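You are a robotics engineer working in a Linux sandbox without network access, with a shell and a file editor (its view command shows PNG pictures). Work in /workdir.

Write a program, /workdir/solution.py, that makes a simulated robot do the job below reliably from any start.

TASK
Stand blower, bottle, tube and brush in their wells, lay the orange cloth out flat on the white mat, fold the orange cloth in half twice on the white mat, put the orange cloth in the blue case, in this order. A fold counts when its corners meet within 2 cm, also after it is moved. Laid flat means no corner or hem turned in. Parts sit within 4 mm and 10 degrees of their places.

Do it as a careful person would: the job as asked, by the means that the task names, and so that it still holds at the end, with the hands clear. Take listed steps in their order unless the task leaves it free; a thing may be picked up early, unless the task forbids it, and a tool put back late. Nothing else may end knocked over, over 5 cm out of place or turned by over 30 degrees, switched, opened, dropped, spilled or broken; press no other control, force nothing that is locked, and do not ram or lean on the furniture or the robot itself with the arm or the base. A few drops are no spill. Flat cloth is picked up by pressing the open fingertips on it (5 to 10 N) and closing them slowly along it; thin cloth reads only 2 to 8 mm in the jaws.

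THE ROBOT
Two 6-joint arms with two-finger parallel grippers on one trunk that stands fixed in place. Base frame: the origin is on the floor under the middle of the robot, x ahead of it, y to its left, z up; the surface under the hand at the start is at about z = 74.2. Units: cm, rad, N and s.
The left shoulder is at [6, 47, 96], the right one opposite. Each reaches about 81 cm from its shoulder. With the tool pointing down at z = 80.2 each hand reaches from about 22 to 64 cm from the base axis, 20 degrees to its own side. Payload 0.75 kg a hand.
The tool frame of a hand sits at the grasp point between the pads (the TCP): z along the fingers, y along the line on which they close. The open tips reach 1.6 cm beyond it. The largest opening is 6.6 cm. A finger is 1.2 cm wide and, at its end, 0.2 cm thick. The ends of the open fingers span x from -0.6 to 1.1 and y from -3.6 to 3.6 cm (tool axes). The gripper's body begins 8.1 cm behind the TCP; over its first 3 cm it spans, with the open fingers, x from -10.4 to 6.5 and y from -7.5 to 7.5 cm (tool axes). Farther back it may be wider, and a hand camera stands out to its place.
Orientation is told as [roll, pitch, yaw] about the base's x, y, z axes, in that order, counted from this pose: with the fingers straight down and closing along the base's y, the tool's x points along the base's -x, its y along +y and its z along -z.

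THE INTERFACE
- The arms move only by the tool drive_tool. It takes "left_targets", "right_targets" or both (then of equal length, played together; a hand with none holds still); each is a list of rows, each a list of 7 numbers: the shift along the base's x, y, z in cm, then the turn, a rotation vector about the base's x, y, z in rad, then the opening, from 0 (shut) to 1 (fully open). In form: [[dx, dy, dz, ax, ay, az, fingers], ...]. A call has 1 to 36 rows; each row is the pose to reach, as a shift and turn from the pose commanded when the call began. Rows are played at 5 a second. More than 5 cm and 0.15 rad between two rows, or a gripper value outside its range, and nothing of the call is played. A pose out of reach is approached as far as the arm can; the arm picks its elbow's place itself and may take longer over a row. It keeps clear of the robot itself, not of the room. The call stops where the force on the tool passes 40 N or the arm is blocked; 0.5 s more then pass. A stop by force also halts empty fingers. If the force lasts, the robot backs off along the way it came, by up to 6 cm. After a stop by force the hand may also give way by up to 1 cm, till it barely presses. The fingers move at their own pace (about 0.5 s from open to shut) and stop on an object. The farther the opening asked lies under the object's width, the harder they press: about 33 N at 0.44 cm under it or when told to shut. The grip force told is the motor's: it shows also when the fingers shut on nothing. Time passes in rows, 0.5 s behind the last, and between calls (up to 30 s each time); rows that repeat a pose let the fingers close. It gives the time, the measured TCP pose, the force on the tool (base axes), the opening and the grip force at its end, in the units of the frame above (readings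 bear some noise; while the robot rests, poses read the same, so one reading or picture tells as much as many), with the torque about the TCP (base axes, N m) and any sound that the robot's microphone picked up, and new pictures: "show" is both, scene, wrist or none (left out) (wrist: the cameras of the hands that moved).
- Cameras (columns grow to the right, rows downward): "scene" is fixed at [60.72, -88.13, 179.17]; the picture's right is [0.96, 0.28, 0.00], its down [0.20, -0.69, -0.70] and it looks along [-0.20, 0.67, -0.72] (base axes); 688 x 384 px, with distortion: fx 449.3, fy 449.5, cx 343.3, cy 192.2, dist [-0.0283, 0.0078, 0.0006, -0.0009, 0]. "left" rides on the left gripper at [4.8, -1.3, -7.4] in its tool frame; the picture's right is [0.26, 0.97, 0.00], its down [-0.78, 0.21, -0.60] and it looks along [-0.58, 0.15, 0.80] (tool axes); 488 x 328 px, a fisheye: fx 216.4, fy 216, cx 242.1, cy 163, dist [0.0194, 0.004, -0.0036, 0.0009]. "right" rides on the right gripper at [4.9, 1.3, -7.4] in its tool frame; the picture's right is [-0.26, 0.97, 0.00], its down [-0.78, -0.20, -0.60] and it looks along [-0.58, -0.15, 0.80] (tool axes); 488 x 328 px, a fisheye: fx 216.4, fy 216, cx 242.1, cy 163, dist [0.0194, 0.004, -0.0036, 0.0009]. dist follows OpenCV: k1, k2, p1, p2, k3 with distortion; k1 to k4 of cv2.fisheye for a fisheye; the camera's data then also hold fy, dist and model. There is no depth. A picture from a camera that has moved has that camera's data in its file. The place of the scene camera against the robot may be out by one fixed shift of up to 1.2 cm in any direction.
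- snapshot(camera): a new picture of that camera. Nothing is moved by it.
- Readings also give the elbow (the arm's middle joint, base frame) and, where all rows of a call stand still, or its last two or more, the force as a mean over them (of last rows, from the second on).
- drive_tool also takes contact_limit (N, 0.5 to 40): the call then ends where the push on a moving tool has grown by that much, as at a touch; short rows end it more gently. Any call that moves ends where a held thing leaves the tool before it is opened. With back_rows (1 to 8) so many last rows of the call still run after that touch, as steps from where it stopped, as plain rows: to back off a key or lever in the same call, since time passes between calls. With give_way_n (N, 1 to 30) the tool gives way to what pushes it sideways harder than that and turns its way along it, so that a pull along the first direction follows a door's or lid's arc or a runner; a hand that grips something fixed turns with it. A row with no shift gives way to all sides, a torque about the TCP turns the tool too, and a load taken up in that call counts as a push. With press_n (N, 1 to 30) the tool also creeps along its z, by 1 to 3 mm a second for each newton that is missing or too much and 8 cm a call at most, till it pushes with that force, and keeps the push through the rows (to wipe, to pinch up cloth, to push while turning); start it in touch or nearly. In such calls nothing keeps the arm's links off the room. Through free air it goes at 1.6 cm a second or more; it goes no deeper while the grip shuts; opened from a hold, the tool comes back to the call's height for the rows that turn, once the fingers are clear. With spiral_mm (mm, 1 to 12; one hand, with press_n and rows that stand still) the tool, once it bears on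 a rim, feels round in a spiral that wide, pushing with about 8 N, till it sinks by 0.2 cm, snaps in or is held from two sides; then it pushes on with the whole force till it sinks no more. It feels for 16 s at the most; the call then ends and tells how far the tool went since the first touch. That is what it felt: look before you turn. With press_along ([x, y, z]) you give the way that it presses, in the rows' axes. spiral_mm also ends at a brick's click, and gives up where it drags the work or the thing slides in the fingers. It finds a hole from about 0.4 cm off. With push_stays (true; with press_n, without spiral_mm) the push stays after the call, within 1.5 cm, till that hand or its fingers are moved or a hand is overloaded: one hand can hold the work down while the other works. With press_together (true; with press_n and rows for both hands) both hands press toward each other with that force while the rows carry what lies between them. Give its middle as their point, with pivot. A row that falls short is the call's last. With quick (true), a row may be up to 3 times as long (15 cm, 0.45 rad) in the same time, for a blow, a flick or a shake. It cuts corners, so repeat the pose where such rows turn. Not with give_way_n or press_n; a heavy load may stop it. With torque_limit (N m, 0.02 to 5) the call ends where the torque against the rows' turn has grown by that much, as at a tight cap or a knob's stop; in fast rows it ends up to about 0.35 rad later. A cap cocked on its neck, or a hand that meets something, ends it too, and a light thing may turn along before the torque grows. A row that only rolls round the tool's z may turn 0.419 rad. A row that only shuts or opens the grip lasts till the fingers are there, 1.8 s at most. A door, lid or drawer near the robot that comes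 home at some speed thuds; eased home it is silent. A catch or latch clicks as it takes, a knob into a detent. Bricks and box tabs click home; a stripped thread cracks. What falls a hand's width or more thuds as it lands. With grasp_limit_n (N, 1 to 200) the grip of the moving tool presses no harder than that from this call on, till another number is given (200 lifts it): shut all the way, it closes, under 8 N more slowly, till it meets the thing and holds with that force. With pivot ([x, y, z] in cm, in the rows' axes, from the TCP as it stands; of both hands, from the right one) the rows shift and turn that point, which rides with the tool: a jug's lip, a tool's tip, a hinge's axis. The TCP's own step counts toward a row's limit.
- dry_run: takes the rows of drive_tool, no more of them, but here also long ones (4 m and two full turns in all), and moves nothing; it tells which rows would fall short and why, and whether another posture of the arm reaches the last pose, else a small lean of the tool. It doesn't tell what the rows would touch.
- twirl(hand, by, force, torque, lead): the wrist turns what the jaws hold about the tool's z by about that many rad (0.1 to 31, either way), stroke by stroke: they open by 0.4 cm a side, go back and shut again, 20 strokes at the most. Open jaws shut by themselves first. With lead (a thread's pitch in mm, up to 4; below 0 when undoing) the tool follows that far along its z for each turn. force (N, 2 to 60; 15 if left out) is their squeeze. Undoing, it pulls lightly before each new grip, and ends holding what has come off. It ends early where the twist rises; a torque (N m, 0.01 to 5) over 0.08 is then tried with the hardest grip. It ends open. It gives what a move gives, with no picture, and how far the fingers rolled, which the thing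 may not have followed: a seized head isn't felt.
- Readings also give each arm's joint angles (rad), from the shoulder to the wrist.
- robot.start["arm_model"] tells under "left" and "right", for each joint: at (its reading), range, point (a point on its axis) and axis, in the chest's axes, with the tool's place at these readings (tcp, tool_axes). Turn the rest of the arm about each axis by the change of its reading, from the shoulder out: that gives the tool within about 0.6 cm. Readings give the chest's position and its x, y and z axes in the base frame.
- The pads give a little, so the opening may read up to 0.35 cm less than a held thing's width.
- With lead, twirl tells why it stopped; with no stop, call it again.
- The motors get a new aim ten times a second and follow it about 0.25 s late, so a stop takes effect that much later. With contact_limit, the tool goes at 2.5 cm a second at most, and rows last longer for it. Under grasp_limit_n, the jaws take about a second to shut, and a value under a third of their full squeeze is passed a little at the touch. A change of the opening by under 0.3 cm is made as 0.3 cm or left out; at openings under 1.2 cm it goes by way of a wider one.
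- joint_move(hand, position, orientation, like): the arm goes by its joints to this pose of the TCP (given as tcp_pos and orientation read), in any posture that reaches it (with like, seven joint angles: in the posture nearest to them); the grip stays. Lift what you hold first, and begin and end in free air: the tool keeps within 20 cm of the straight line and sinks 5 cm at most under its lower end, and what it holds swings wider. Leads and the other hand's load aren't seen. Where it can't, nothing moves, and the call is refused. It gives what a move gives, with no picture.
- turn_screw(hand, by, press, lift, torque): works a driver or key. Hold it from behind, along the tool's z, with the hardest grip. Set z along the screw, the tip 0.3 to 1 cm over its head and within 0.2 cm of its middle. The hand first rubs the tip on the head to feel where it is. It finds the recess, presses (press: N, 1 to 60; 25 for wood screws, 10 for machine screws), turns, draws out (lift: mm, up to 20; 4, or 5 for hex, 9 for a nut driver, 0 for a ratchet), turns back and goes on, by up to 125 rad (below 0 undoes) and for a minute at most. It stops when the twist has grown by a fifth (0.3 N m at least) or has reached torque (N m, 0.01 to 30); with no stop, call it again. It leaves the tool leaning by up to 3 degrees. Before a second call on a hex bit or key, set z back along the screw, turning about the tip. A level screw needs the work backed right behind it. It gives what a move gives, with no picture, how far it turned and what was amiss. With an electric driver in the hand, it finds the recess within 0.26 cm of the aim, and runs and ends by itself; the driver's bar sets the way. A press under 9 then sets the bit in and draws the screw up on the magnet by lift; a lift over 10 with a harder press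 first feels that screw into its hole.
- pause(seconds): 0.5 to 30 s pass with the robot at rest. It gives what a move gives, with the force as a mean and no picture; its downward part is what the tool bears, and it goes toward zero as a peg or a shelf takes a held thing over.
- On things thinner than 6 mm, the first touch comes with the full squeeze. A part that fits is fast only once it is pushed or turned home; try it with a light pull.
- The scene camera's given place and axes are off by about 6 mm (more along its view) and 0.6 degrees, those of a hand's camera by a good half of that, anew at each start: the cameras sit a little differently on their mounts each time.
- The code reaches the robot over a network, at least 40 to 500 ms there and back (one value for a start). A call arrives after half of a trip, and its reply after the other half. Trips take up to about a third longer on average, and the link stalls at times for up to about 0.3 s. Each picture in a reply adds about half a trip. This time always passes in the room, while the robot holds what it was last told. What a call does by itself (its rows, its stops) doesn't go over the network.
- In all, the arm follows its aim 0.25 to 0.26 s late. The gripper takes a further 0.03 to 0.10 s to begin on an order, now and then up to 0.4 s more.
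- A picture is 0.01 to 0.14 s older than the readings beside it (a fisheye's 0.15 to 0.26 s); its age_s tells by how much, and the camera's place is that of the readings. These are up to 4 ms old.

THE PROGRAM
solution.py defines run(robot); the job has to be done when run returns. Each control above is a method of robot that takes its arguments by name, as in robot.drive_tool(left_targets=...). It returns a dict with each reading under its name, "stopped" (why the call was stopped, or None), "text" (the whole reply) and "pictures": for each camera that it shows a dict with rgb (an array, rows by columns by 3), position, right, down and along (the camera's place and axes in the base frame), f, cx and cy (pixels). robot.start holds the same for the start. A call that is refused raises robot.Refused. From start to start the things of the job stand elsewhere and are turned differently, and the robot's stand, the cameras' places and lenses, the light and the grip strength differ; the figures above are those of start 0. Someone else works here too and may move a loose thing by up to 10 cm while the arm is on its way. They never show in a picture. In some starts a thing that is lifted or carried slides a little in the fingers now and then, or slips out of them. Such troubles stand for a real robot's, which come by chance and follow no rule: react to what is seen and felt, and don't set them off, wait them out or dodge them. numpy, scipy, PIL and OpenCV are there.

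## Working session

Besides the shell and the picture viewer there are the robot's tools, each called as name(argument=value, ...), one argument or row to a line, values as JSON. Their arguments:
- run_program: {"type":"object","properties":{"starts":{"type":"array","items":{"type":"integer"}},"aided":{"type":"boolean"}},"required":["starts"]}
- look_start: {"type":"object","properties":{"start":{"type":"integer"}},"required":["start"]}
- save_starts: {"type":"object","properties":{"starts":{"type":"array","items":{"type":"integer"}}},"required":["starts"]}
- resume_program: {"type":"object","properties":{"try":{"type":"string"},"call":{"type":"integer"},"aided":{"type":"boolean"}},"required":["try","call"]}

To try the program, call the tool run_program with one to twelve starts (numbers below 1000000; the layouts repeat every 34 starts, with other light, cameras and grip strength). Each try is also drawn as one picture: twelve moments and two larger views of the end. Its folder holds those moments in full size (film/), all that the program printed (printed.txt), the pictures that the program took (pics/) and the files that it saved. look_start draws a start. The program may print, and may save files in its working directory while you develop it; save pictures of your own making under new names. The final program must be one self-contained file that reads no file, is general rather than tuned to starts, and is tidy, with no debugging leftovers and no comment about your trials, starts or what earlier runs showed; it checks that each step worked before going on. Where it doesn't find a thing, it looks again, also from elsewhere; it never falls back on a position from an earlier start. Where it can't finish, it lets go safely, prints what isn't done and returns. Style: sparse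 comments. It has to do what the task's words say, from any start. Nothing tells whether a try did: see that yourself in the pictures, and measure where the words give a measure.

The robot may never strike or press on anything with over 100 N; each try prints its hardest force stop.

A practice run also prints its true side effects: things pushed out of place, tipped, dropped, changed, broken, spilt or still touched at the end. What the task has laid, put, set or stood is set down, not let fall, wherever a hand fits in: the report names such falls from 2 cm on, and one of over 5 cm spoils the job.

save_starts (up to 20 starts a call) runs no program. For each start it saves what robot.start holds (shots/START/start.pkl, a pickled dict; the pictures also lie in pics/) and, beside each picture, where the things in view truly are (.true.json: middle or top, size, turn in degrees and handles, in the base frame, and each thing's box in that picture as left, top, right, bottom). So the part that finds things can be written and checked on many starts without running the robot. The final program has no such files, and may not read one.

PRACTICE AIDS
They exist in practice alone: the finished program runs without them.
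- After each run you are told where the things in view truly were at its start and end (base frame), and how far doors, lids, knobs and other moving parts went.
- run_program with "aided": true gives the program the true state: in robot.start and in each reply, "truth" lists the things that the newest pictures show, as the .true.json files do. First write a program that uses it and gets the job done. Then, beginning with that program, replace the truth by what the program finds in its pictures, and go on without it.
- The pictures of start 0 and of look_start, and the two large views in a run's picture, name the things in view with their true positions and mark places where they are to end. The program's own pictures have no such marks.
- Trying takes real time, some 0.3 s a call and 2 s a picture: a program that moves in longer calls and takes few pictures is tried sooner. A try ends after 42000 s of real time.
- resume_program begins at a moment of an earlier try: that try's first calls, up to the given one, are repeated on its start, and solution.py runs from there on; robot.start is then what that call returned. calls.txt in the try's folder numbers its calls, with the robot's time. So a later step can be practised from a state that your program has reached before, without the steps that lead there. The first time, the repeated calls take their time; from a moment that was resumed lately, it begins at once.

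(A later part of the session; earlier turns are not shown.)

```bash
cd /workdir && python3 both.py 096_start3 | cut -c1-200
```

```text
runs/096_start3
SEEN 0 VARIANT {}
SEEN 0 666.5 area 852 True (1.0, 75.1) 0:0.92*3 1:0.66*0 2:0.78*1 3:0.62*2
  down [ 0.02 -0.07  0.42 74.33 13.3 ] [ 0.07  0.16 -0.35 74.39  8.3 ]
  closing None [(0.25, 16.9), (0.25, 17.0)]
  pinched mid [45.94  5.88] 0:(12.9 -15.1 0.2) 1:(13.0 14.5 0.5) 2:(-13.0 15.1 0.4) 3:(-12.8 -14.4 0.1) pairs [29.6  26.01 29.5  25.61 39.79 38.68] [(0.25, 17.2), (0.25, 17.3)] top 76.0
  hang mid [24.22  4.98] 0:(0.5 -14.7 3.2) 1:(0.6 14.4 3.9) 2:(-1.2 14.7 4.1) 3:(0.2 -14.3 3.9) pairs [29.11  1.84 29.03  0.86 29.46 28.7 ] [(0.25, 17.2), (0.23, 16.9)] top 92.9
  down mid [32.07  4.68] 0:(0.5 -15.1 0.1) 1:(-0.2 14.7 0.1) 2:(-0.7 15.0 0.4) 3:(0.3 -14.5 0.1) pairs [29.81  0.66 29.52  0.63 30.13 29.2 ] [(0.25, 17.3), (0.25, 16.6)] top 77.0
SEEN 1 698.9 area 434 True (0.51, 75.7) 0:0.70*0 1:0.82 2:0.74 3:0.74*2
CALL [18]
half     0:(0.9 -0.2 0.1) 1:(0.8 29.7 0.1) 2:(0.3 30.0 0.5) 3:(0.8 0.4 0.1) max 30.1 [6.6, 6.6] R (8.8 -0.2 24.6) top 75.7
  down [ 0.06 -0.23 -0.24 74.97  6.8 ]
  closing None [(0.23, 33.1)]
  pinched mid [33.12  3.61] 0:(-0.7 -14.2 0.1) 1:(-0.9 15.0 0.1) 2:(-1.4 13.9 0.7) 3:(3.1 -14.8 0.1) pairs [29.3   1.35 29.06  3.83 28.22 30.07] [(0.23, 32.6)] top 76.1
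pinched  0:(0.7 -0.4 0.1) 1:(1.2 28.9 0.1) 2:(0.6 27.9 0.7) 3:(4.5 -0.9 0.1) max 30.1 [0.23, 6.6] R (-1.7 -27.7 26.6) top 76.1
lifted   0:(0.4 -0.3 0.1) 1:(1.2 28.9 0.1) 2:(0.6 27.9 0.7) 3:(4.3 -0.9 0.1) max 30.0 [0.23, 6.6] R (-1.7 -27.7 26.6) top 78.1
NEAR arms 0.13 body fold2 go move
in       0:(0.4 -0.3 0.1) 1:(1.2 28.9 0.1) 2:(0.6 27.9 0.7) 3:(4.3 -0.9 0.1) max 30.0 [0.23, 6.58] R (9.5 3.7 2.1) top 78.2
NEAR arms 0.04 record body fold2 glide
rolled   0:(-0.1 0.1 0.1) 1:(1.4 28.9 0.1) 2:(0.9 27.8 0.7) 3:(4.2 -0.1 0.9) max 29.2 [0.23, 6.6] R (7.0 4.8 2.8) top 77.7
trace    0:(-0.2 0.1 0.1) 1:(1.4 28.9 0.1) 2:(0.9 27.7 0.7) 3:(3.8 -0.6 1.4) max 29.7 [0.23, 6.6] R (6.4 4.5 2.6) top 77.7
trace    0:(-0.5 0.4 0.6) 1:(1.4 28.9 0.1) 2:(0.9 27.7 0.7) 3:(4.1 -0.4 2.7) max 29.6 [0.23, 6.6] R (3.9 4.7 2.6) top 77.7
trace    0:(-0.4 0.5 1.5) 1:(1.4 28.9 0.1) 2:(0.9 27.7 0.7) 3:(4.3 -0.6 2.4) max 29.8 [0.23, 6.6] R (2.4 4.6 2.7) top 77.7
shut     0:(0.3 0.6 3.4) 1:(1.4 28.9 0.1) 2:(0.9 27.7 0.7) 3:(5.1 -1.1 2.6) max 30.4 [0.23, 0.17] R (2.1 2.4 1.5) top 77.7
  gaps [5.95 4.46] [0.52 0.77]
up       0:(0.4 -1.3 19.0) 1:(2.0 16.6 0.1) 2:(1.6 15.1 0.8) 3:(5.4 -1.9 18.8) max 26.5 [0.23, 0.17] R (2.5 -0.2 16.8) top 93.2
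  gaps [2.77 2.45 2.45] [0.91 1.11 1.11]
over     0:(-1.2 12.7 6.6) 1:(2.0 16.6 0.1) 2:(1.6 15.1 0.7) 3:(3.4 15.8 3.4) max 8.2 [0.23, 0.17] R (1.3 13.0 4.6) top 81.0
  gaps [2.45 2.45] [1.11 1.08]
down     0:(-0.9 14.8 3.6) 1:(2.0 16.6 0.1) 2:(1.6 15.2 0.1) 3:(3.1 15.8 2.6) max 4.9 [0.23, 0.17] R (1.5 14.7 1.5) top 78.0
A free   0:(-1.1 14.1 2.9) 1:(2.5 17.2 0.1) 2:(2.3 15.8 0.2) 3:(3.4 18.2 1.7) max 6.2 [2.3, 0.17] R (1.3 14.5 0.8) top 78.3
free     0:(0.0 13.0 3.6) 1:(2.6 17.3 0.1) 2:(2.3 15.9 0.3) 3:(3.3 18.4 1.1) max 6.8 [2.3, 1.95] R (-0.8 17.8 7.3) top 78.3
SEEN 2 761.6 area 194 True (0.25, 78.3) 0:0.85 1:0.32 2:0.03 3:0.18
   sides [15.41 11.91 18.19 12.4 ] [0.25 0.42 2.88 1.92] 1.95 pairs [6.15 1.45 2.81 6.84 4.97 1.64] own [[31.5, 2.6, 77.8], [34.0, 7.0, 74.3], [33.7, 5.6, 74.5], [34.7, 8.1, 75.3]] open 0.25 top 78.3
```

View /workdir/v/a.png

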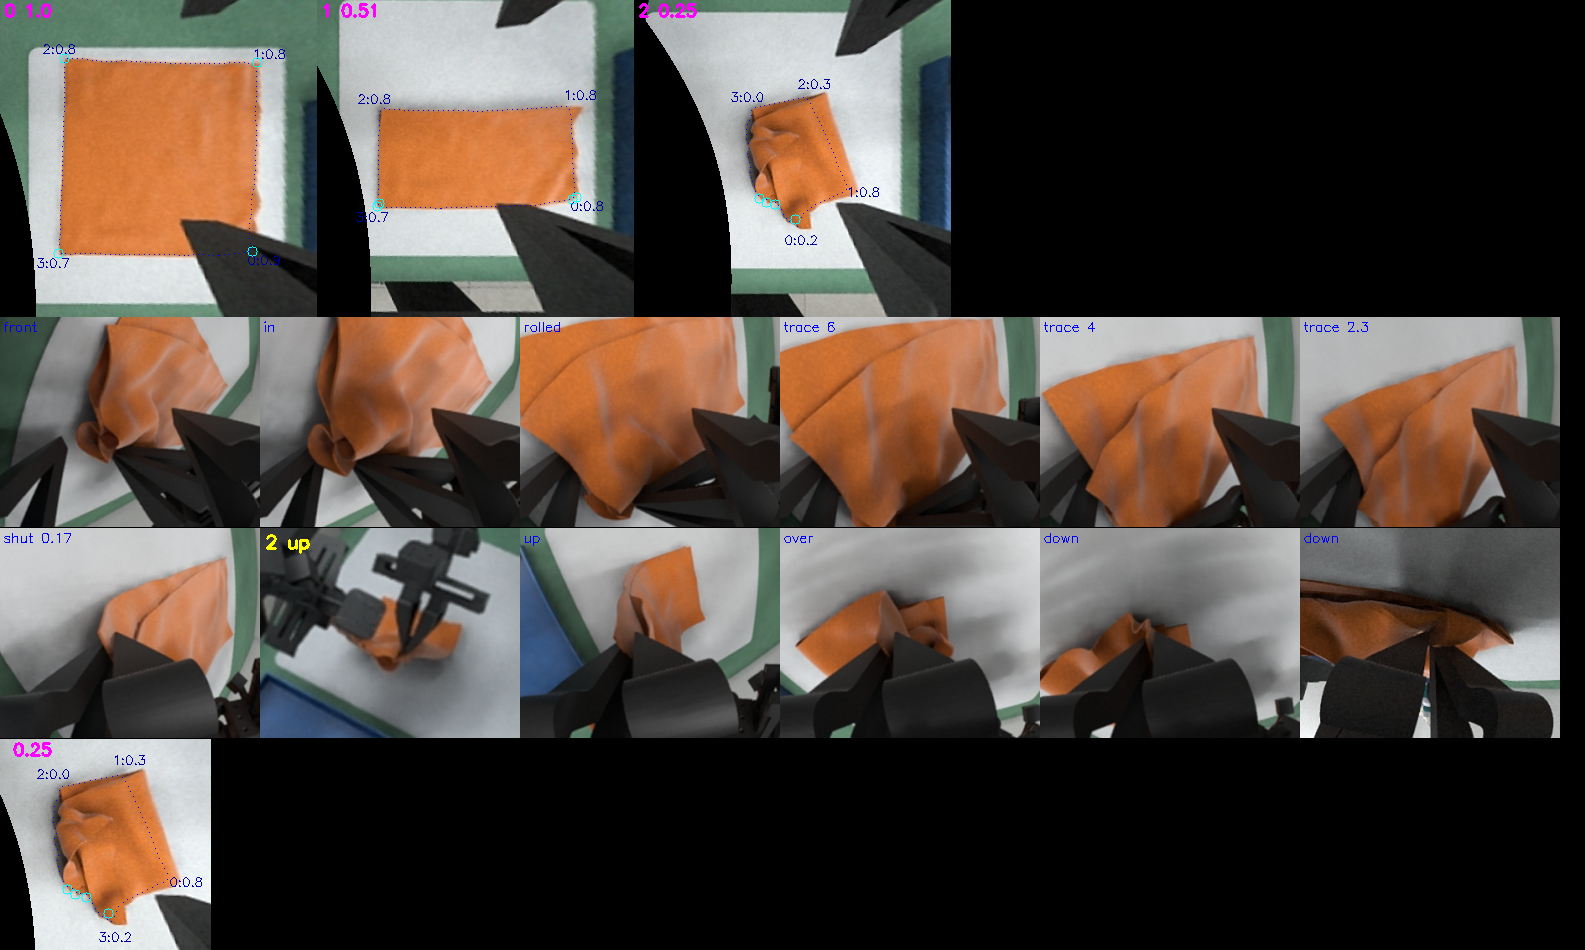

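```bash
cd /workdir && cat t9.py | head -40; grep -n "def room" -A22 src/d_items.py; grep -n "def hand_gap" -A22 src/*.py; grep -n "def seen" -A6 dev.py; grep -n "def take_turn" -A12 src/d_items.py;  grep -n "def park" -A14 src/*.py; grep -n "def obstacles" -A10 src/*.py
```

```text
from t5 import *
A,B=c.arms; u,v=np.eye(3)[:2]; nr=np.array([31.8,-10,MAT_Z]); fr=nr+14.6*u
g=Grip(fr-1.6*u+1.8*v,0,3.6,lean=-.7*v); print(c.can_take(A,g)); PA=(g.pose[0]+4.5*UP-.8*u,g.pose[1]); x0=12.2
R0=B.hand(nr,np.pi/2,.8*v)[1]
def at2(x,y,z,roll,w=6.6): return finger_pose(nr+x*u+y*v+z*UP,rot(-roll*R0[:,2])@R0,-1,w)
for a in ((x0,-2,3,.8),(x0,-.5,1,.8),(x0,2.3,.3,.8),(x0-2,2.3,.3,.4),(x0-4,2.3,.3,0),(2.3,2.3,.3,0),(2.3,2.3,1.5,0,0)):
    p=at2(*a); print(a,p[1][:,1],round(arms_gap({A:PA,B:p}),1),round(c.room(p),1),round(hand_gap(p,6.6,c.case.spheres()),1),round(hand_gap(p,6.6,c.obstacles()),1),B.inverse(*p))
135:    def room(self, pose):
136-        """How far the hand's body keeps from the table, the case, the walls and the robot's stand."""
137-        corners = pose[0] + HAND_CORNERS @ pose[1].T
138-        x, y = self.mat.local(corners).T
139-        below = np.where(self.case.gap(corners) < 5, Case.RIM - 1.5, TABLE_Z) if self.case else Case.RIM
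140-        stand = np.maximum(corners[:, 0] - STAND_X, corners[:, 2] - STAND_Z)
141-        return min(FAR_WALL - x.max(), SIDE_WALL - y.max(), np.min(corners[:, 2] - below), stand.min())
142-
143-    def obstacles(self, but=None):
144-        return np.vstack([self.heap] + [item.spheres() for item in self.items if item is not but and item.foot is not None])
145-
146-    @staticmethod
147-    def opening_for(item):
148-        return min(FULL_OPEN, item.width + 2.2)
149-
150-    @staticmethod
151-    def grasp_pose(item, foot, yaw, tilt):
152-        R = attitude(yaw, tilt)
153-        return foot + item.hold * UP - R @ PAD, R
154-
155-    @staticmethod
156-    def stand_off(item, pose):
157-        p, R = pose
src/d_items.py:13:def hand_gap(pose, opening, balls):
src/d_items.py-14-    """How near the hand comes to balls given as rows of (x, y, z, radius)."""
src/d_items.py-15-    x, y, z = ((balls[:, :3] - pose[0]) @ pose[1]).T
src/d_items.py-16-    back, out = TIP[2] - z, np.abs(y) - opening / 2
src/d_items.py-17-    finger = np.max([np.abs(x - 0.26) - 0.5 - 0.3 * np.clip(back, 0, 6), -out, 0.9 * (out - 0.3 - 0.45 * np.maximum(back, 0)), -back], 0)
src/d_items.py-18-    body = np.max([x - 6.5, -10.4 - x, np.abs(y) - 7.5, z + 8.1], 0)
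src/d_items.py-19-    camera = norm(np.c_[x - 5.2, y / 1.5, z + 8.5]) - 3
src/d_items.py-20-    return np.min(np.min([finger, body, camera], 0) - balls[:, 3], initial=9.0)
src/d_items.py-21-
src/d_items.py-22-
src/d_items.py-23-class ItemHands(Cell):
src/d_items.py-24-    """Finds the items, brings them over to the right hand by way of the mat and stands them in their wells."""
src/d_items.py-25-
src/d_items.py-26-    def __init__(self, robot):
src/d_items.py-27-        super().__init__(robot)
src/d_items.py-28-        self.items, self.packed = kit(), []
src/d_items.py-29-        self.case = None
src/d_items.py-30-        self.heap = np.zeros((0, 4))
src/d_items.py-31-        self.held = self.holder = None
src/d_items.py-32-
src/d_items.py-33-    # -- looking
src/d_items.py-34-
src/d_items.py-35-    def take_turn(self, arm):
248:def seen(c,h=37):
249-    o=c.see_cloth(h); log('   sides',o.sides(),*o.dents(),'pairs',pairs(c),ct(c)); return o
250-def trial(c,arm,point,closing,w,press,rows=6,drift=np.zeros(3),squeeze=200,lift=3,tag='',lean=np.zeros(3),undo=True):
251-    g=Grip(point,closing,w,drift,lean); assert c.can_take(arm,g)
252-    c.touch_down({arm:g},press); o0=np.array(truth(c,'cloth')['own_corners']); z=arm.tip[2]; f=arm.force[2]; t0=c.reading['t']
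253-    sh=np.r_[np.linspace(0,1,rows+1)[1:],1]
254-    st=c.bear_down({arm:[(s*g.drift,(1-s)*arm.grip) for s in sh]},press,grasp_limit_n=squeeze); a=arm.opening
35:    def take_turn(self, arm):
36-        other = self.left if arm is self.right else self.right
37-        if norm(other.pose[0] - self.home(other)[0]) > 3:
38-            self.park(other)
39-
40-    def rise(self, arm, z=89.0):
41-        p, R = arm.pose
42-        if p[2] < z - 0.5:
43-            self.go(arm, (at_height(p, z), R))
44-
45-    def viewpoint(self, arm, target, height, swing=0.0, back=0.25, dip=0.42):
46-        """A pose from which the target shows well clear of the fingers, or None."""
47-        yaw = bearing(target - arm.shoulder) + swing
src/b_survey.py:16:    def park(self, *arms):
src/b_survey.py-17-        routes = {}
src/b_survey.py-18-        for arm in arms:
src/b_survey.py-19-            p, R = arm.pose
src/b_survey.py-20-            routes[arm] = [(at_height(p, max(p[2], 92.0)), R), self.home(arm)]
src/b_survey.py-21-        self.move(routes, step=3.5)
src/b_survey.py-22-
src/b_survey.py-23-    def radial(self, arm, p, tilt=0.0, roll=0.0):
src/b_survey.py-24-        return np.asarray(p, float), attitude(bearing(p - arm.shoulder), tilt, roll)
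src/b_survey.py-25-
src/b_survey.py-26-    def find_mat(self):
src/b_survey.py-27-        start = self.robot.start
src/b_survey.py-28-        views = [self.scene(start)] + [arm.view(start) for arm in self.arms]
src/b_survey.py-29-        for lean in (0.0, 0.3, None):
src/b_survey.py-30-            self.mat = Mat.find(views)
src/d_items.py:143:    def obstacles(self, but=None):
src/d_items.py-144-        return np.vstack([self.heap] + [item.spheres() for item in self.items if item is not but and item.foot is not None])
src/d_items.py-145-
src/d_items.py-146-    @staticmethod
src/d_items.py-147-    def opening_for(item):
src/d_items.py-148-        return min(FULL_OPEN, item.width + 2.2)
src/d_items.py-149-
src/d_items.py-150-    @staticmethod
src/d_items.py-151-    def grasp_pose(item, foot, yaw, tilt):
src/d_items.py-152-        R = attitude(yaw, tilt)
src/d_items.py-153-        return foot + item.hold * UP - R @ PAD, R
```

```bash
cd /workdir && cat t5.py | head -12; cat > e51.py <<'EOF'
HALF_AT=np.array([41.0,9.0])
def absu(c,tag,o,u):
    if not truth(c,'cloth'): return
    v=np.cross(UP,u); A=np.array([u,v,UP]).T
    log(f'{tag:8}',' '.join('%d:(%.1f %.1f %.1f)'%(i,*p) for i,p in enumerate((cc(c)-o)@A)),'max',round(float(pairs(c).max()),1),[a.opening for a in c.arms],'R (%.1f %.1f %.1f)'%tuple((c.right.tip-o)@A),'L (%.1f %.1f %.1f)'%tuple((c.left.tip-o)@A),'top',truth(c,'cloth')['top_z'])
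def fold2(c,ol):
    A,B=c.arms
    nr,fr,fl,nl=ol.quad(); v=unit(nl+fl-nr-fr); u=np.cross(v,UP); say=lambda t: absu(c,t,nr,u); say('half'); log(nr,fr)
    f=V.get('f',3.2); cw=f+1.3; g=Grip(fr-(f-cw/2)*u+V.get('cy',1.8)*v,bearing(u),cw,-cw/2*u,lean=-.7*v,slope=-V.get('slope',.03)); assert c.can_take(A,g)
    c.hover({A:g}); td=c.touch_down
    def td2(*a): td(*a); say('touched'); wide(c,'touched',A)
    c.touch_down=td2; c.pinch({A:g},V.get('press',5),200); del c.touch_down; say('pinched'); wide(c,'pinched',A); home=at_height(A.tip,MAT_Z); lift=V.get('lift',4.5)
    P0=A.pose
    c.go(A,(P0[0]+lift*UP-.8*u,P0[1]),step=1); say('lifted')
    tilt=V.get('tilt',.8); x0=(A.tip-nr)@u; d=V.get('d',1.8); z0=V.get('z0',.3); x1=V.get('x1',2.3)
    def at(x,y,z,yaw,roll,w=6.6): return finger_pose(nr+x*u+y*v+z*UP,attitude(bearing(u)+yaw,tilt,roll-np.pi/2),-1,w)
    h=np.pi/2
    c.go(B,at(x0-1,-5,10,h,.8),at(x0-1,-2,3,h,.8),grip=1.); c.go(B,at(x0-1,-.5,1,h,.8),step=1); wide(c,'front',B)
    c.go(B,at(x0-1,d,z0,h,.8),step=.8); wide(c,'in',B); say('in')
    glide(c,{B:[at(x0-4,d,z0,h,0)]},step=.7); wide(c,'rolled',B); c.go(A,(P0[0]+V.get('low',2)*UP+.5*u,P0[1]),step=1); say('rolled')
    for x,yaw in ((4,1.1),(2.8,.5),(x1,0)): glide(c,{B:[at(x,d,z0,yaw,0)]},step=.6); wide(c,f'trace {x}',B); say('trace')
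    c.follow({B:[at(x1,d,z0+1.2*s,0,0,6.6*(1-s)) for s in np.linspace(0,1,9)[1:]]},{B:0.},rest=2,grasp_limit_n=200); c.call('pause',seconds=.5); say('shut'); wide(c,f'shut {B.opening}',B)
    P={A:home,B:at_height(B.tip,MAT_Z)}; P[A]=P[A]-V.get('slack',.3)*u
    def pose(y,z,s,t,x=0): return {A:A.hand(P[A]+y*v+z*UP+x*u,bearing(u),-(.7+.12*s)*v),B:finger_pose(P[B]+y*v+z*UP+x*u,attitude(bearing(u),t,np.pi*(s-.5)),0,0)}
    def lay(*places,**k):
        ps=[pose(*p) for p in places]; log('  gaps',np.array([arms_gap(p) for p in ps]),np.array([c.room(p[B]) for p in ps]),np.array([(q[4] if (q:=B.inverse(*p[B])) is not None else np.nan) for p in ps]))
        glide(c,{a:[p[a] for p in ps] for a in c.arms},**k)
    lay((-1,7,.25,.9),(-2.5,17,.5,1.1),rest=3); say('up'); snap(c,'up',B,A)
    o=cc(c); goal=o[[1,2]].mean(0); y=(goal-P[B])@v-d; x=(goal-P[B])@u+x1-.3
    lay((y-10,13.5,.6,1.1,x/2),(y-4,9,.8,1.,x),(y-1,4.5,.95,.9,x)); say('over'); wide(c,'over',B)
    lay((y,2.5,1,.85,x),(y,1.1,1,.8,x),step=.8); say('down'); wide(c,'down',B); wide(c,'down',A)
    c.fingers({A:.35},grasp_limit_n=200); c.go(A,(A.pose[0]+4*v+2*u,A.pose[1]),(A.pose[0]+7*v+3*u+7*UP,A.pose[1]),step=1); say('A free')
    t,R=B.tip,B.pose[1]
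    c.follow({B:[finger_pose(t,R,1,2*s) for s in np.linspace(0,1,4)[1:]]},{B:2/6.6},grasp_limit_n=200); say('open')
    c.go(B,(B.pose[0]-3.5*u,R),(B.pose[0]-4*u+7*UP,R),step=1); say('free'); wide(c,'free',B)
    c.cloth_at=goal+7*u-7*v
def run(robot):
    e=Exp(robot,'/workdir/runs/029_start3/packed'); V.update(popq()); log('SEEN 0 VARIANT',V)
    def show(c):
        o=seen(c,27); SNAPS.append(draw_note(NOTES[-1],0,210,14,o)); sheet(SNAPS,'sheet.png',6); return o
    def body(c):
        c.cloth_at=c.mat.point(2,0); c.first_fold(c.see_cloth()); ol=c.see_cloth(32); log('CALL',c.ncalls)
        fold2(c,ol); o=show(c)
    record(e.c,robot,body)
EOF
cat > t10.py <<'EOF'
from t5 import *
A,B=c.arms; u,v=np.eye(3)[:2]; nr=np.array([33.8,-6,MAT_Z]); fr=nr+14.6*u; h=np.pi/2
g=Grip(fr-3.2*u+1.8*v,0,3.6,lean=-.7*v); print(c.can_take(A,g)); PA=(g.pose[0]+4.5*UP-.8*u,g.pose[1]); x0=10.6
def at2(x,y,z,yaw,roll,w=6.6,t=.8): return finger_pose(nr+x*u+y*v+z*UP,attitude(yaw,t,roll-h),-1,w)
for a in ((x0-1,-2,3,h,.8),(x0-1,-.5,1,h,.8),(x0-1,1.8,.3,h,.8),(x0-4,1.8,.3,h,0),(4,1.8,.3,1.1,0),(2.8,1.8,.3,.5,0),(2.3,1.8,.3,0,0),(2.3,1.8,1.5,0,0,0),(2.3,-.7,17,0,h,0,1.1),(2.3,15,9,0,2.5,0,1),(2.3,16,1.1,0,2*h,0,.8)):
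    p=at2(*a); print(np.round(a,1),p[1][:,1],round(arms_gap({A:PA,B:p}),1),round(c.room(p),1),round(hand_gap(p,6.6,c.case.spheres()),1),round(hand_gap(p,6.6,c.obstacles()),1),B.inverse(*p),round(B.reach(p),1))
EOF
echo '[{}]' > queue.json; ./build.sh e51.py; python3 t10.py
```

```text
from lib import *
c=restore(Job,None,'/workdir/runs/029_start3/packed'); c.misses=0
class O:
    def __init__(s,centre,yaw=0):
        s.centre=centre; s.vertices=[]; s.yw=yaw
        for k in range(4):
            v=object.__new__(Vertex); v.outward=heading(yaw+(k-1.5)*np.pi/2); v.point=centre+21*v.outward; v.angle=np.pi/2
            v.ways=[heading(bearing(v.outward)+a) for a in (2.356,-2.356)]; s.vertices.append(v)
    def depth(s,p): return [14.9-np.abs((p-s.centre)@rot(UP*s.yw))[:2].max()]
m0=c.mat.centre.copy(); p0=c.case.place.copy(); f0=[i.foot.copy() for i in c.items]
def at(m):
    c.mat=Mat(m,0); d=c.mat.centre-m0; c.case=Case(*(p0+[d[0],d[1],0]))
True
[ 9.6 -2.   3.   1.6  0.8] [-0.72  0.49  0.5 ] 3.3 3.1 1.5 1.2 [ 0.62  0.68  1.7   1.23  0.7  -1.27] 44.0
[ 9.6 -0.5  1.   1.6  0.8] [-0.72  0.49  0.5 ] 2.4 1.1 0.7 0.4 [ 0.65  0.74  1.65  1.26  0.68 -1.29] 45.0
[9.6 1.8 0.3 1.6 0.8] [-0.72  0.49  0.5 ] 1.2 0.4 -0.4 0.1 [ 0.69  0.79  1.58  1.25  0.66 -1.24] 46.5
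[6.6 1.8 0.3 1.6 0. ] [-0.    0.7   0.72] 1.2 2.7 1.5 0.1 [ 0.71  0.78  1.59  1.24  0.65 -0.42] 46.4
[4.  1.8 0.3 1.1 0. ] [0.32 0.62 0.72] 3.7 2.7 0.8 6.2 [ 0.87  0.67  1.83  2.22  0.26 -0.94] 41.3
[2.8 1.8 0.3 0.5 0. ] [0.61 0.33 0.72] 4.8 2.0 0.8 8.4 None 41.9
[2.3 1.8 0.3 0.  0. ] [0.7  0.   0.72] 5.0 2.5 1.2 9.0 None 46.6
[2.3 1.8 1.5 0.  0.  0. ] [0.7  0.   0.72] 6.6 0.2 1.2 9.0 None 45.9
[ 2.3 -0.7 17.   0.   1.6  0.   1.1] [0. 1. 0.] 7.4 6.6 9.0 9.0 [ 1.29  0.47  1.78 -1.39  1.11  2.05] 42.4
[ 2.3 15.   9.   0.   2.5  0.   1. ] [-0.43  0.6  -0.67] 4.2 1.1 9.0 9.0 [ 1.35  1.09  0.82 -1.11  1.25  0.74] 57.6
[ 2.3 16.   1.1  0.   3.1  0.   0.8] [-0.7   0.   -0.72] 6.0 0.2 9.0 9.0 None 59.5
```

```bash
cd /workdir && python3 -c "
from lib import *
c=restore(Job,None,'/workdir/runs/029_start3/packed')
for a in c.arms: print(a.limits.T, a.errors[:6])
print(HAND_CORNERS)
"; sed -n 12,40p t5.py
```

```text
[[-3.05 -1.82  0.03 -3.05 -1.83 -3.05]
 [ 3.05  1.22  3.11  3.05  2.2   3.05]] [ 0.   -0.   -0.   -0.01  0.01 -0.03]
[[-3.05 -1.82  0.03 -3.05 -1.83 -3.05]
 [ 3.05  1.22  3.11  3.05  2.2   3.05]] [-0.01 -0.02  0.    0.03 -0.04  0.07]
[[-10.4  -7.5  -8.1]
 [-10.4  -7.5 -12. ]
 [-10.4  -7.5 -16. ]
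 [-10.4  -7.5 -20. ]
 [-10.4   7.5  -8.1]
 [-10.4   7.5 -12. ]
 [-10.4   7.5 -16. ]
 [-10.4   7.5 -20. ]
 [  6.5  -7.5  -8.1]
 [  6.5  -7.5 -12. ]
 [  6.5  -7.5 -16. ]
 [  6.5  -7.5 -20. ]
 [  6.5   7.5  -8.1]
 [  6.5   7.5 -12. ]
 [  6.5   7.5 -16. ]
 [  6.5   7.5 -20. ]
 [  7.5   0.   -6.5]]
    c.mat=Mat(m,0); d=c.mat.centre-m0; c.case=Case(*(p0+[d[0],d[1],0]))
    for i,f in zip(c.items,f0): i.foot=f+d
MATS=((38.5,1),(38.5,6),(38.5,11),(43.5,1),(43.5,6),(48.5,1),(53.5,1))
if __name__=='__main__':
  for m in MATS:
    at(m)
    for off in ((2,0),(-3,0),(-3,-4),(-3,4)):
        o=O(c.mat.point(*off)); out=[]
        for k,name in enumerate(('right','far','left','near')):
            for a,b in ((k,(k+1)%4),((k+1)%4,k)):
                p=c.lay_plan(o,o.vertices[a],o.vertices[b])
                if p: out.append(f"{name}(L{a} {[g.rank for g in p[0].values()]} w{p[2]:.0f})")
        print(m,off,*out)
```

```bash
cd /workdir && python3 - <<'EOF'
s=open('e51.py').read()
a=s.index("    for x,yaw in ((4,1.1)"); b=s.index("def run(robot)")
s=s[:a]+'''    for x in (4.5,x1): glide(c,{B:[at(x,d,z0,h,0)]},step=.6); wide(c,f'trace {x}',B); say('trace')
    c.follow({B:[at(x1,d,z0+1.2*s,h,0,6.6*(1-s)) for s in np.linspace(0,1,9)[1:]]},{B:0.},rest=2,grasp_limit_n=200); c.call('pause',seconds=.5); say('shut'); wide(c,f'shut {B.opening}',B)
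    P={A:home,B:at_height(B.tip,MAT_Z)}; P[A]=P[A]-V.get('slack',.3)*u
    def pose(y,z,s,x=0): return {A:A.hand(P[A]+y*v+z*UP+x*u,bearing(u),-(.7+s)*v),B:B.hand(P[B]+y*v+z*UP+x*u,bearing(v),(tilt-s)*v)}
    def lay(*places,**k):
        ps=[pose(*p) for p in places]; log('  gaps',np.array([arms_gap(p) for p in ps]),np.array([c.room(p[B]) for p in ps]),*[np.array([(q[4] if (q:=a.inverse(*p[a])) is not None else np.nan) for p in ps]) for a in c.arms])
        glide(c,{a:[p[a] for p in ps] for a in c.arms},**k)
    y0=V.get('y0',-5)
    lay((0,7,.2),(y0,31,.4),rest=4); say('hang'); snap(c,'hang',B,A)
    lay((y0+1.6,28,.4),(y0+6,25,.4),(y0+16,18,.4),(y0+22,13.5,.3)); say('laid'); snap(c,'laid',B,A)
    o=cc(c); goal=o[[1,2]].mean(0); y=(goal-P[B])@v+d; x=(goal-o[[0,3]].mean(0))@u
    lay((y+9,10,.2,x/2),(y+4,6.5,.1,x)); say('over'); wide(c,'over',B)
    lay((y+1,3,0,x),(y,1.5,0,x),step=.8); say('down'); wide(c,'down',B); wide(c,'down',A)
    c.fingers({A:.35},grasp_limit_n=200); c.go(A,(A.pose[0]+4*u-.5*UP,A.pose[1]),(A.pose[0]+4*v+5*u+7*UP,A.pose[1]),step=1); say('A free')
    t,R=B.tip,B.pose[1]
    c.follow({B:[finger_pose(t-.6*s*UP,R,-1,2*s) for s in np.linspace(0,1,4)[1:]]},{B:2/6.6},grasp_limit_n=200); say('open')
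    c.go(B,(B.pose[0]-3.5*v,R),(B.pose[0]-4*v+7*UP,R),step=1); say('free'); wide(c,'free',B)
    c.cloth_at=goal+7*u+7*v
'''+s[b:]
open('e52.py','w').write(s)
EOF
echo '[{}]' > queue.json; ./build.sh e52.py
```

```text
(no output)
```

resume_program(
  try="045_start3",
  call=388,
  aided=true,
)

```text
start 3: the program ran to its end; ended at 783 s after 70 calls; force stops 0; side effects: none; picture: runs/097_start3/film.png
truly, at the start (base frame, cm): black air blower middle [65.7, 27.0, 79.4], turned -166.0 degrees; white spray bottle middle [56.9, 35.1, 79.1], turned 154.0 degrees; yellow swab tube middle [44.6, 55.5, 78.2], turned 93.0 degrees; red keyboard brush middle [54.5, 29.1, 78.6], turned -87.0 degrees; orange cloth middle [31.4, 35.8, 75.7], its own corners [[27.6, 35.3, 74.1], [34.2, 29.2, 74.1], [34.2, 30.2, 76.7], [34.9, 48.3, 74.2]], 24% lying open; white mat top [43.5, 6.0, 74.2], turned -90.0 degrees; blue case top [37.0, -27.5, 74.4], turned -90.0 degrees; blue case middle [40.2, -27.5, 75.5], turned -90.0 degrees
truly, at the end (base frame, cm): black air blower middle [51.3, -19.9, 79.8], turned 75.0 degrees; white spray bottle middle [51.5, -26.3, 79.5], turned 95.0 degrees; yellow swab tube middle [51.3, -31.6, 78.6], turned 29.0 degrees; red keyboard brush middle [51.4, -36.6, 79.0], turned -137.0 degrees; orange cloth middle [41.3, 4.7, 75.1], its own corners [[36.5, -3.4, 74.4], [37.7, -4.0, 74.5], [37.1, -4.1, 74.4], [36.7, -2.9, 74.8]], 24% lying open; white mat top [43.5, 6.0, 74.2], turned -90.0 degrees; blue case top [36.8, -27.9, 74.4], turned -90.0 degrees; blue case middle [40.0, -27.9, 75.5], turned -90.0 degrees
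```

```bash
cd /workdir && python3 both.py | cut -c1-200
```

```text
runs/097_start3
SEEN 0 VARIANT {}
SEEN 0 666.5 area 853 True (1.0, 75.1) 0:0.92*3 1:0.76*0 2:0.80*1 3:0.75*2
  down [-0.05  0.05 -0.16 74.32 10.  ] [-0.1   0.   -0.03 74.31  8.3 ]
  closing None [(0.25, 15.5), (0.25, 15.2)]
  pinched mid [46.19  5.88] 0:(12.8 -15.1 0.2) 1:(13.2 14.3 0.4) 2:(-13.0 15.2 0.4) 3:(-13.0 -14.3 0.1) pairs [29.4  26.22 29.5  25.81 39.8  38.79] [(0.25, 15.5), (0.25, 15.3)] top 76.6
  hang mid [26.19  8.71] 0:(0.8 -14.8 3.4) 1:(0.2 14.3 3.7) 2:(-1.5 14.7 3.8) 3:(0.5 -14.2 4.0) pairs [29.11  1.73 28.97  0.84 29.49 28.6 ] [(0.25, 16.1), (0.25, 14.6)] top 92.6
  down mid [34.17  8.83] 0:(0.7 -15.2 0.1) 1:(-0.3 14.6 0.1) 2:(-0.7 15.0 0.4) 3:(0.2 -14.5 0.1) pairs [29.82  0.64 29.52  0.86 30.23 29.1 ] [(0.25, 16.0), (0.25, 15.0)] top 76.8
SEEN 1 700.2 area 433 True (0.5, 75.7) 0:0.58*0 1:0.74 2:0.88 3:0.60*1
CALL [18]
half     0:(1.1 -0.1 0.1) 1:(0.6 29.6 0.1) 2:(0.2 30.0 0.5) 3:(0.7 0.7 0.1) max 30.1 [6.58, 6.55] R (8.5 -0.4 24.5) L (9.3 30.7 24.6) top 75.7
[33.74 -6.26 74.2 ] [48.4  -5.32 74.2 ]
  down [ 0.1  -0.41 -1.67 74.84  6.6 ]
  down [ 0.18  0.1  -1.67 74.79  6.3 ]
touched  0:(1.1 -0.2 0.1) 1:(0.6 29.6 0.1) 2:(0.1 29.9 0.4) 3:(0.7 0.6 0.1) max 30.1 [4.53, 6.55] R (-3.8 -31.6 26.4) L (13.9 2.6 0.6) top 75.7
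  closing None [(0.23, 33.1)]
  pinched mid [35.19  7.56] 0:(1.3 -15.0 0.1) 1:(-1.0 14.6 0.1) 2:(-1.4 14.8 0.5) 3:(1.1 -14.4 0.2) pairs [29.69  0.6  29.31  0.64 29.92 29.08] [(0.23, 33.0)] top 76.6
pinched  0:(2.7 -1.2 0.1) 1:(0.9 28.4 0.1) 2:(0.5 28.6 0.5) 3:(2.5 -0.6 0.2) max 29.9 [0.23, 6.55] R (-3.8 -31.6 26.5) L (12.7 2.8 0.6) top 76.6
lifted   0:(2.6 -1.1 0.1) 1:(0.9 28.5 0.1) 2:(0.5 28.7 0.5) 3:(2.4 -0.5 0.2) max 29.9 [0.23, 6.55] R (-3.8 -31.6 26.5) L (10.7 3.2 4.1) top 80.0
in       0:(3.1 -1.1 0.1) 1:(0.9 28.5 0.1) 2:(0.5 28.7 0.5) 3:(2.7 -0.5 0.1) max 30.0 [0.23, 6.55] R (7.7 3.2 2.1) L (10.7 3.2 4.1) top 80.0
rolled   0:(3.7 -0.4 2.2) 1:(0.9 28.4 0.1) 2:(0.5 28.6 0.6) 3:(2.4 0.3 1.0) max 29.3 [0.23, 6.55] R (6.4 4.4 2.5) L (12.9 2.6 3.0) top 78.8
trace    0:(2.5 -0.6 2.0) 1:(0.9 28.4 0.1) 2:(0.5 28.6 0.6) 3:(1.9 -0.3 1.5) max 29.3 [0.23, 6.55] R (4.5 4.0 2.4) L (12.9 2.6 3.0) top 78.8
trace    0:(2.6 -0.3 2.6) 1:(0.9 28.4 0.1) 2:(0.5 28.6 0.6) 3:(2.2 -0.1 2.4) max 29.1 [0.23, 6.55] R (2.3 4.3 2.8) L (12.9 2.6 3.0) top 78.8
shut     0:(3.7 -0.6 3.7) 1:(0.5 27.8 0.1) 2:(0.0 27.9 0.6) 3:(3.1 -0.3 3.6) max 29.0 [0.23, 0.2] R (2.2 1.8 1.6) L (12.9 2.6 3.0) top 78.8
  gaps [7.81 7.8 ] [ 9.47 27.81] [0.68 0.9 ] [0.63 1.39]
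hang     0:(3.8 -4.4 34.0) 1:(3.0 -2.0 5.0) 2:(1.9 -0.3 4.9) 3:(3.3 -4.2 33.8) max 29.4 [0.23, 0.2] R (2.2 -3.0 31.1) L (12.8 -2.2 30.8) top 108.2
  gaps [7.8  7.8  7.8  7.96] [24.81 21.81 14.81 10.87] [0.85 0.84 0.91 0.92] [1.3  1.25 1.23 0.97]
laid     0:(3.9 16.5 16.1) 1:(3.3 4.5 0.3) 2:(2.4 4.5 0.3) 3:(3.3 16.8 15.9) max 19.9 [0.23, 0.2] R (2.5 18.5 13.6) L (12.4 19.5 13.8) top 90.3
  gaps [7.81 7.82] [10.18  9.29] [0.8  0.69] [0.8  0.59]
over     0:(2.8 8.2 8.3) 1:(3.7 3.1 0.3) 2:(2.9 3.0 0.2) 3:(2.2 8.4 8.2) max 9.7 [0.23, 0.2] R (1.1 10.4 6.0) L (11.6 11.5 6.5) top 82.5
  gaps [7.81 7.81] [3.08 1.58] [0.65 0.63] [0.57 0.57]
down     0:(3.1 3.8 4.0) 1:(3.7 2.5 0.3) 2:(3.1 2.4 0.2) 3:(2.5 4.0 3.9) max 4.1 [0.23, 0.2] R (1.5 6.2 2.0) L (11.7 7.5 1.6) top 78.2
A free   0:(3.1 3.7 4.0) 1:(3.9 2.3 0.3) 2:(3.3 2.2 0.2) 3:(2.5 3.9 3.9) max 4.2 [2.35, 0.2] R (1.5 6.2 1.9) L (16.7 11.0 8.3) top 78.2
open     0:(2.6 3.8 3.4) 1:(3.9 2.3 0.3) 2:(3.3 2.2 0.2) 3:(2.3 4.1 3.2) max 3.8 [2.35, 1.98] R (1.7 6.9 1.9) L (16.7 11.0 8.3) top 77.9
free     0:(2.7 2.9 0.2) 1:(3.9 2.3 0.3) 2:(3.3 2.2 0.2) 3:(2.9 3.4 0.6) max 1.5 [2.35, 1.98] R (1.5 2.9 8.7) L (16.7 11.0 8.3) top 77.6
SEEN 2 782.3 area 194 True (0.24, 77.6) 0:0.57*2 1:0.06 2:0.00 3:0.00 4:0.79
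   sides [15.06 12.49 14.02 15.03] [0.72 1.18 1.07 0.44] 0.76 pairs [1.35 0.62 1.33 0.67 0.92 1.52] own [[36.5, -3.4, 74.4], [37.7, -4.0, 74.5], [37.1, -4.1, 74.4], [36.7, -2.9, 74.8]] open 0.24 top 7
```

View /workdir/v/a.png

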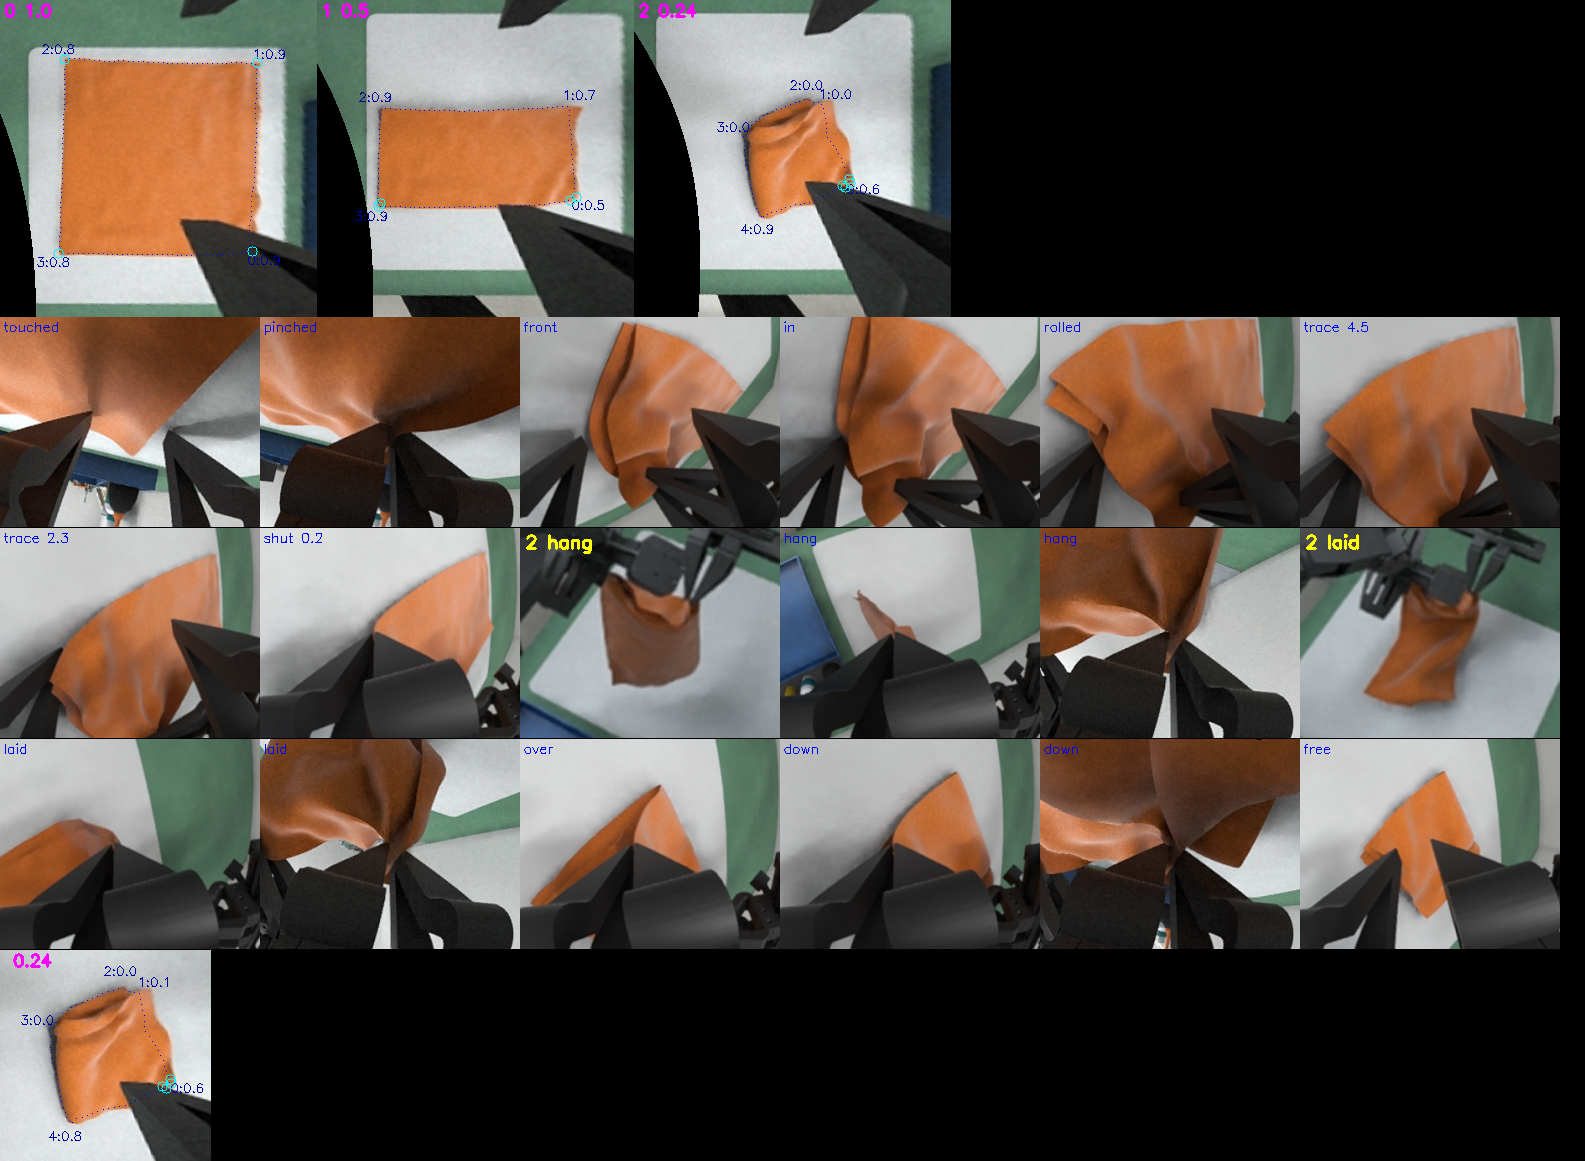

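```bash
cd /workdir && python3 - <<'EOF'
s=open('e52.py').read()
a=s.index("def fold2(c,ol)"); b=s.index("def run(robot)")
s=s[:a]+'''def corner_near(c,arm,point,outward,half=5):
    view,grid=c.look(arm),Grid(point,half,.08); rgb=grid.draw(view,view.colours(),MAT_Z+.15)
    cloth=grid.xy[ndimage.binary_opening(warmth(rgb)>.085,iterations=2)]
    reach=cloth@outward[:2]; p=at_height(cloth[reach>reach.max()-.3].mean(0),MAT_Z)
    im=cv2.resize(np.nan_to_num(rgb).clip(0,255).astype(np.uint8)[::-1,::-1],(210,210)); px=lambda q: tuple(int(x) for x in (210-grid.cell(q)*210/grid.shape[0])[::-1])
    cv2.circle(im,px(p),3,(0,0,255),-1)
    for q in cc(c):
        if q[2]<MAT_Z+1: cv2.circle(im,px(q),4,(0,255,255),1)
    SNAPS.append(im); return p
def fold2(c,ol):
    A,B=c.arms
    nr,fr,fl,nl=ol.quad(); v=unit(nl+fl-nr-fr); u=np.cross(v,UP); say=lambda t: absu(c,t,nr,u); say('half'); log(nr,fr); uv=lambda p:(p-nr)@np.array([u,v]).T
    f=V.get('f',2.4); cw=f+1.3; g=Grip(fr-(f-cw/2)*u+V.get('cy',1.5)*v,bearing(u),cw,-cw/2*u,lean=-.7*v,slope=-V.get('slope',.03)); assert c.can_take(A,g)
    c.hover({A:g}); c.pinch({A:g},V.get('press',5),200); say('pinched'); wide(c,'pinched',A); home=at_height(A.tip,MAT_Z); lift=V.get('lift',4.5)
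    P0=A.pose
    c.go(A,(P0[0]+lift*UP-.8*u,P0[1]),step=1); say('lifted')
    tilt=V.get('tilt',.8); z0=V.get('z0',.3); d=V.get('d',2.0); x1=V.get('x1',1.5); k=nr
    def at(x,y,z,roll,w=6.6): return finger_pose(k+x*u+y*v+z*UP,attitude(bearing(v),tilt,roll-np.pi/2),-1,w)
    c.go(B,at(2,-6,12,0),at(2,-2,4,0),grip=1.,rest=3); k=corner_near(c,B,nr+u,unit(-u-v)); log('corner',uv(k)); x0=(A.tip-k)@u
    c.go(B,at(x0-1,-1.5,3,.8)); c.go(B,at(x0-1,0,1,.8),at(x0-1,d+.5,z0,.8),step=.8); wide(c,'in',B); say('in')
    glide(c,{B:[at(x0-3.5,d+.3,z0,0)]},step=.7); wide(c,'rolled',B); c.go(A,(P0[0]+V.get('low',2)*UP+.5*u,P0[1]),step=1); say('rolled')
    glide(c,{B:[at(x1,d,z0,0)]},step=.6); wide(c,'trace',B); say('trace')
    c.follow({B:[at(x1,d,z0+1.2*s,0,6.6*(1-s)) for s in np.linspace(0,1,9)[1:]]},{B:0.},rest=2,grasp_limit_n=200); c.call('pause',seconds=.5); say('shut'); wide(c,f'shut {B.opening}',B)
    P={B:at_height(B.tip,MAT_Z)}; P[A]=P[B]+((home-P[B])@u-V.get('slack',0))*u
    def pose(y,z,s,x=0): return {A:A.hand(P[A]+y*v+z*UP+x*u,bearing(u),-(.7+s)*v),B:B.hand(P[B]+y*v+z*UP+x*u,bearing(v),(tilt-s)*v)}
    def lay(*places,**k):
        ps=[pose(*p) for p in places]; glide(c,{a:[p[a] for p in ps] for a in c.arms},**k)
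    y0=V.get('y0',-7)
    lay((0,7,.2),(y0,31,.4),rest=4); say('hang'); snap(c,'hang')
    lay((y0+1.6,28,.4),(y0+6,25,.4),(y0+16,18,.4),(y0+22,13.5,.3),rest=3); say('laid'); snap(c,'laid')
    goal=P[B]+(y0+8)*v
    for back,z,s in ((6,8,.2),(2,4,0),(0,1.3,0)):
        goal=corner_near(c,B,goal,unit(-u-v),7 if back>5 else 4); log('goal',uv(goal)); x,y=(goal-P[B])@u+x1,(goal-P[B])@v+V.get('flap',2.6)
        lay((y+back,z,s,x),rest=3,step=1); say('over')
    wide(c,'down',B)
    c.land([A],3); say('landed')
    t,R=B.tip,B.pose[1]
    c.follow({B:[finger_pose(t-.4*s*UP,R,-1,2*s) for s in np.linspace(0,1,4)[1:]]},{B:2/6.6},grasp_limit_n=200); say('open')
    c.go(B,(B.pose[0]-3.5*v,R),(B.pose[0]-4*v+7*UP,R),step=1); say('free')
    c.unpinch({A:g}); say('A free'); wide(c,'free',B)
    c.cloth_at=goal+7*u+7*v
def stow2(c,ol):
    arm=c.right; nr,fr,fl,nl=ol.quad(); inward=unit(nr+fr-nl-fl); u=c.mat.R[:,0]; back=c.case.R[:,1]
    g=Grip((nl+fl)/2+1.6*inward,bearing(inward),5.8,2.9*inward,slope=.03); log(g.point,c.can_take(arm,g))
    c.hover({arm:g}); c.pinch({arm:g},press=5,squeeze=200,thickness=.25); relu(c,' pinch',u); wide(c,'stow',arm)
    def past(*places): return {arm:[(c.case.point(0,Case.HALF-way,Case.FLOOR+z),bearing(-back)) for way,z in places]}
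    c.draw({arm:[(arm.tip+3*inward+16*UP,g.closing)]},step=1.2); relu(c,' raised',u); snap(c,'raised')
    c.draw(past((17,17),(19,14)),step=1.5,rest=3); relu(c,' hang',u)
    c.draw(past((16,10.5),(10,5),(6.5,1.5)),step=1.2); relu(c,' down',u); snap(c,'down')
    c.release({arm:2.5*(UP+back)}); relu(c,' stowed',u); c.cloth_at=c.case.point(0,0,Case.FLOOR)
'''+s[b:].replace("o=show(c)\n","o=show(c)\n        if V.get('stow',1): stow2(c,o); show(c)\n")
open('e53.py','w').write(s)
EOF
echo '[{}]' > queue.json; ./build.sh e53.py; grep -n "class Case" -A40 src/c_things.py
```

```text
133:class Case:
134-    """The case, in axes whose origin is the middle of its big compartment and whose x points to the wells."""
135-
136-    FLOOR, FOAM, RIM = 74.4, 76.63, 77.0
137-    HALF, END = 11.2, 17.7
138-    WELLS = {"blower": (14.6, 8.04, 2.32), "bottle": (14.6, 1.86, 1.82), "tube": (14.6, -3.63, 1.33), "brush": (14.6, -8.62, 0.93)}
139-
140-    def __init__(self, x, y, yaw):
141-        self.place, self.yaw = np.array([x, y, yaw]), yaw
142-        self.centre, self.R = np.array([x, y, 0.0]), rot(UP * yaw)
143-
144-    def point(self, x, y, z):
145-        return self.centre + self.R @ np.array([x, y, z], float)
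146-
147-    def local(self, points):
148-        return (np.asarray(points) - self.centre) @ self.R
149-
150-    def well(self, item):
151-        return self.point(*self.WELLS[item.name][:2], self.FLOOR)
152-
153-    def gap(self, points):
154-        """How far points lie outside the case, seen from above."""
155-        x, y, _ = np.moveaxis(self.local(points), -1, 0)
156-        return np.maximum(np.maximum(-x, np.abs(y)) - self.HALF, x - self.END) - 0.3
157-
158-    def spheres(self):
159-        """Balls along the tops of the walls."""
160-        along, across = np.arange(-self.HALF, self.END, 0.8), np.arange(-self.HALF, self.HALF, 0.8)
161-        walls = [(x, y) for x in along for y in (-self.HALF, self.HALF)] + [(x, y) for y in across for x in (-self.HALF, self.HALF, self.END)]
162-        return np.array([[*self.point(x, y, self.RIM - 0.3), 0.3] for x, y in walls])
163-
164-    @classmethod
165-    def guess(cls, view, mat):
166-        grid = Grid(mat.point(0, -25), (36, 42), 0.4)
167-        like = np.nan_to_num(likeness(grid.draw(view, view.colours(), cls.FOAM))).astype(np.float32)
168-        blue, dark, table = like[..., BLUE], like[..., BLACK], like[..., GREEN] + like[..., WHITE]
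169-        offsets = at_height(Grid((0, 0), 24, 0.4).xy, 0)
170-        best = (120.0, None)
171-        for yaw in mat.yaw + np.radians(np.arange(-45, 46, 2.5)):
172-            trial = cls(0, 0, yaw)
173-            gap, strip = trial.gap(offsets), trial.local(offsets)[..., 0] > cls.HALF
```

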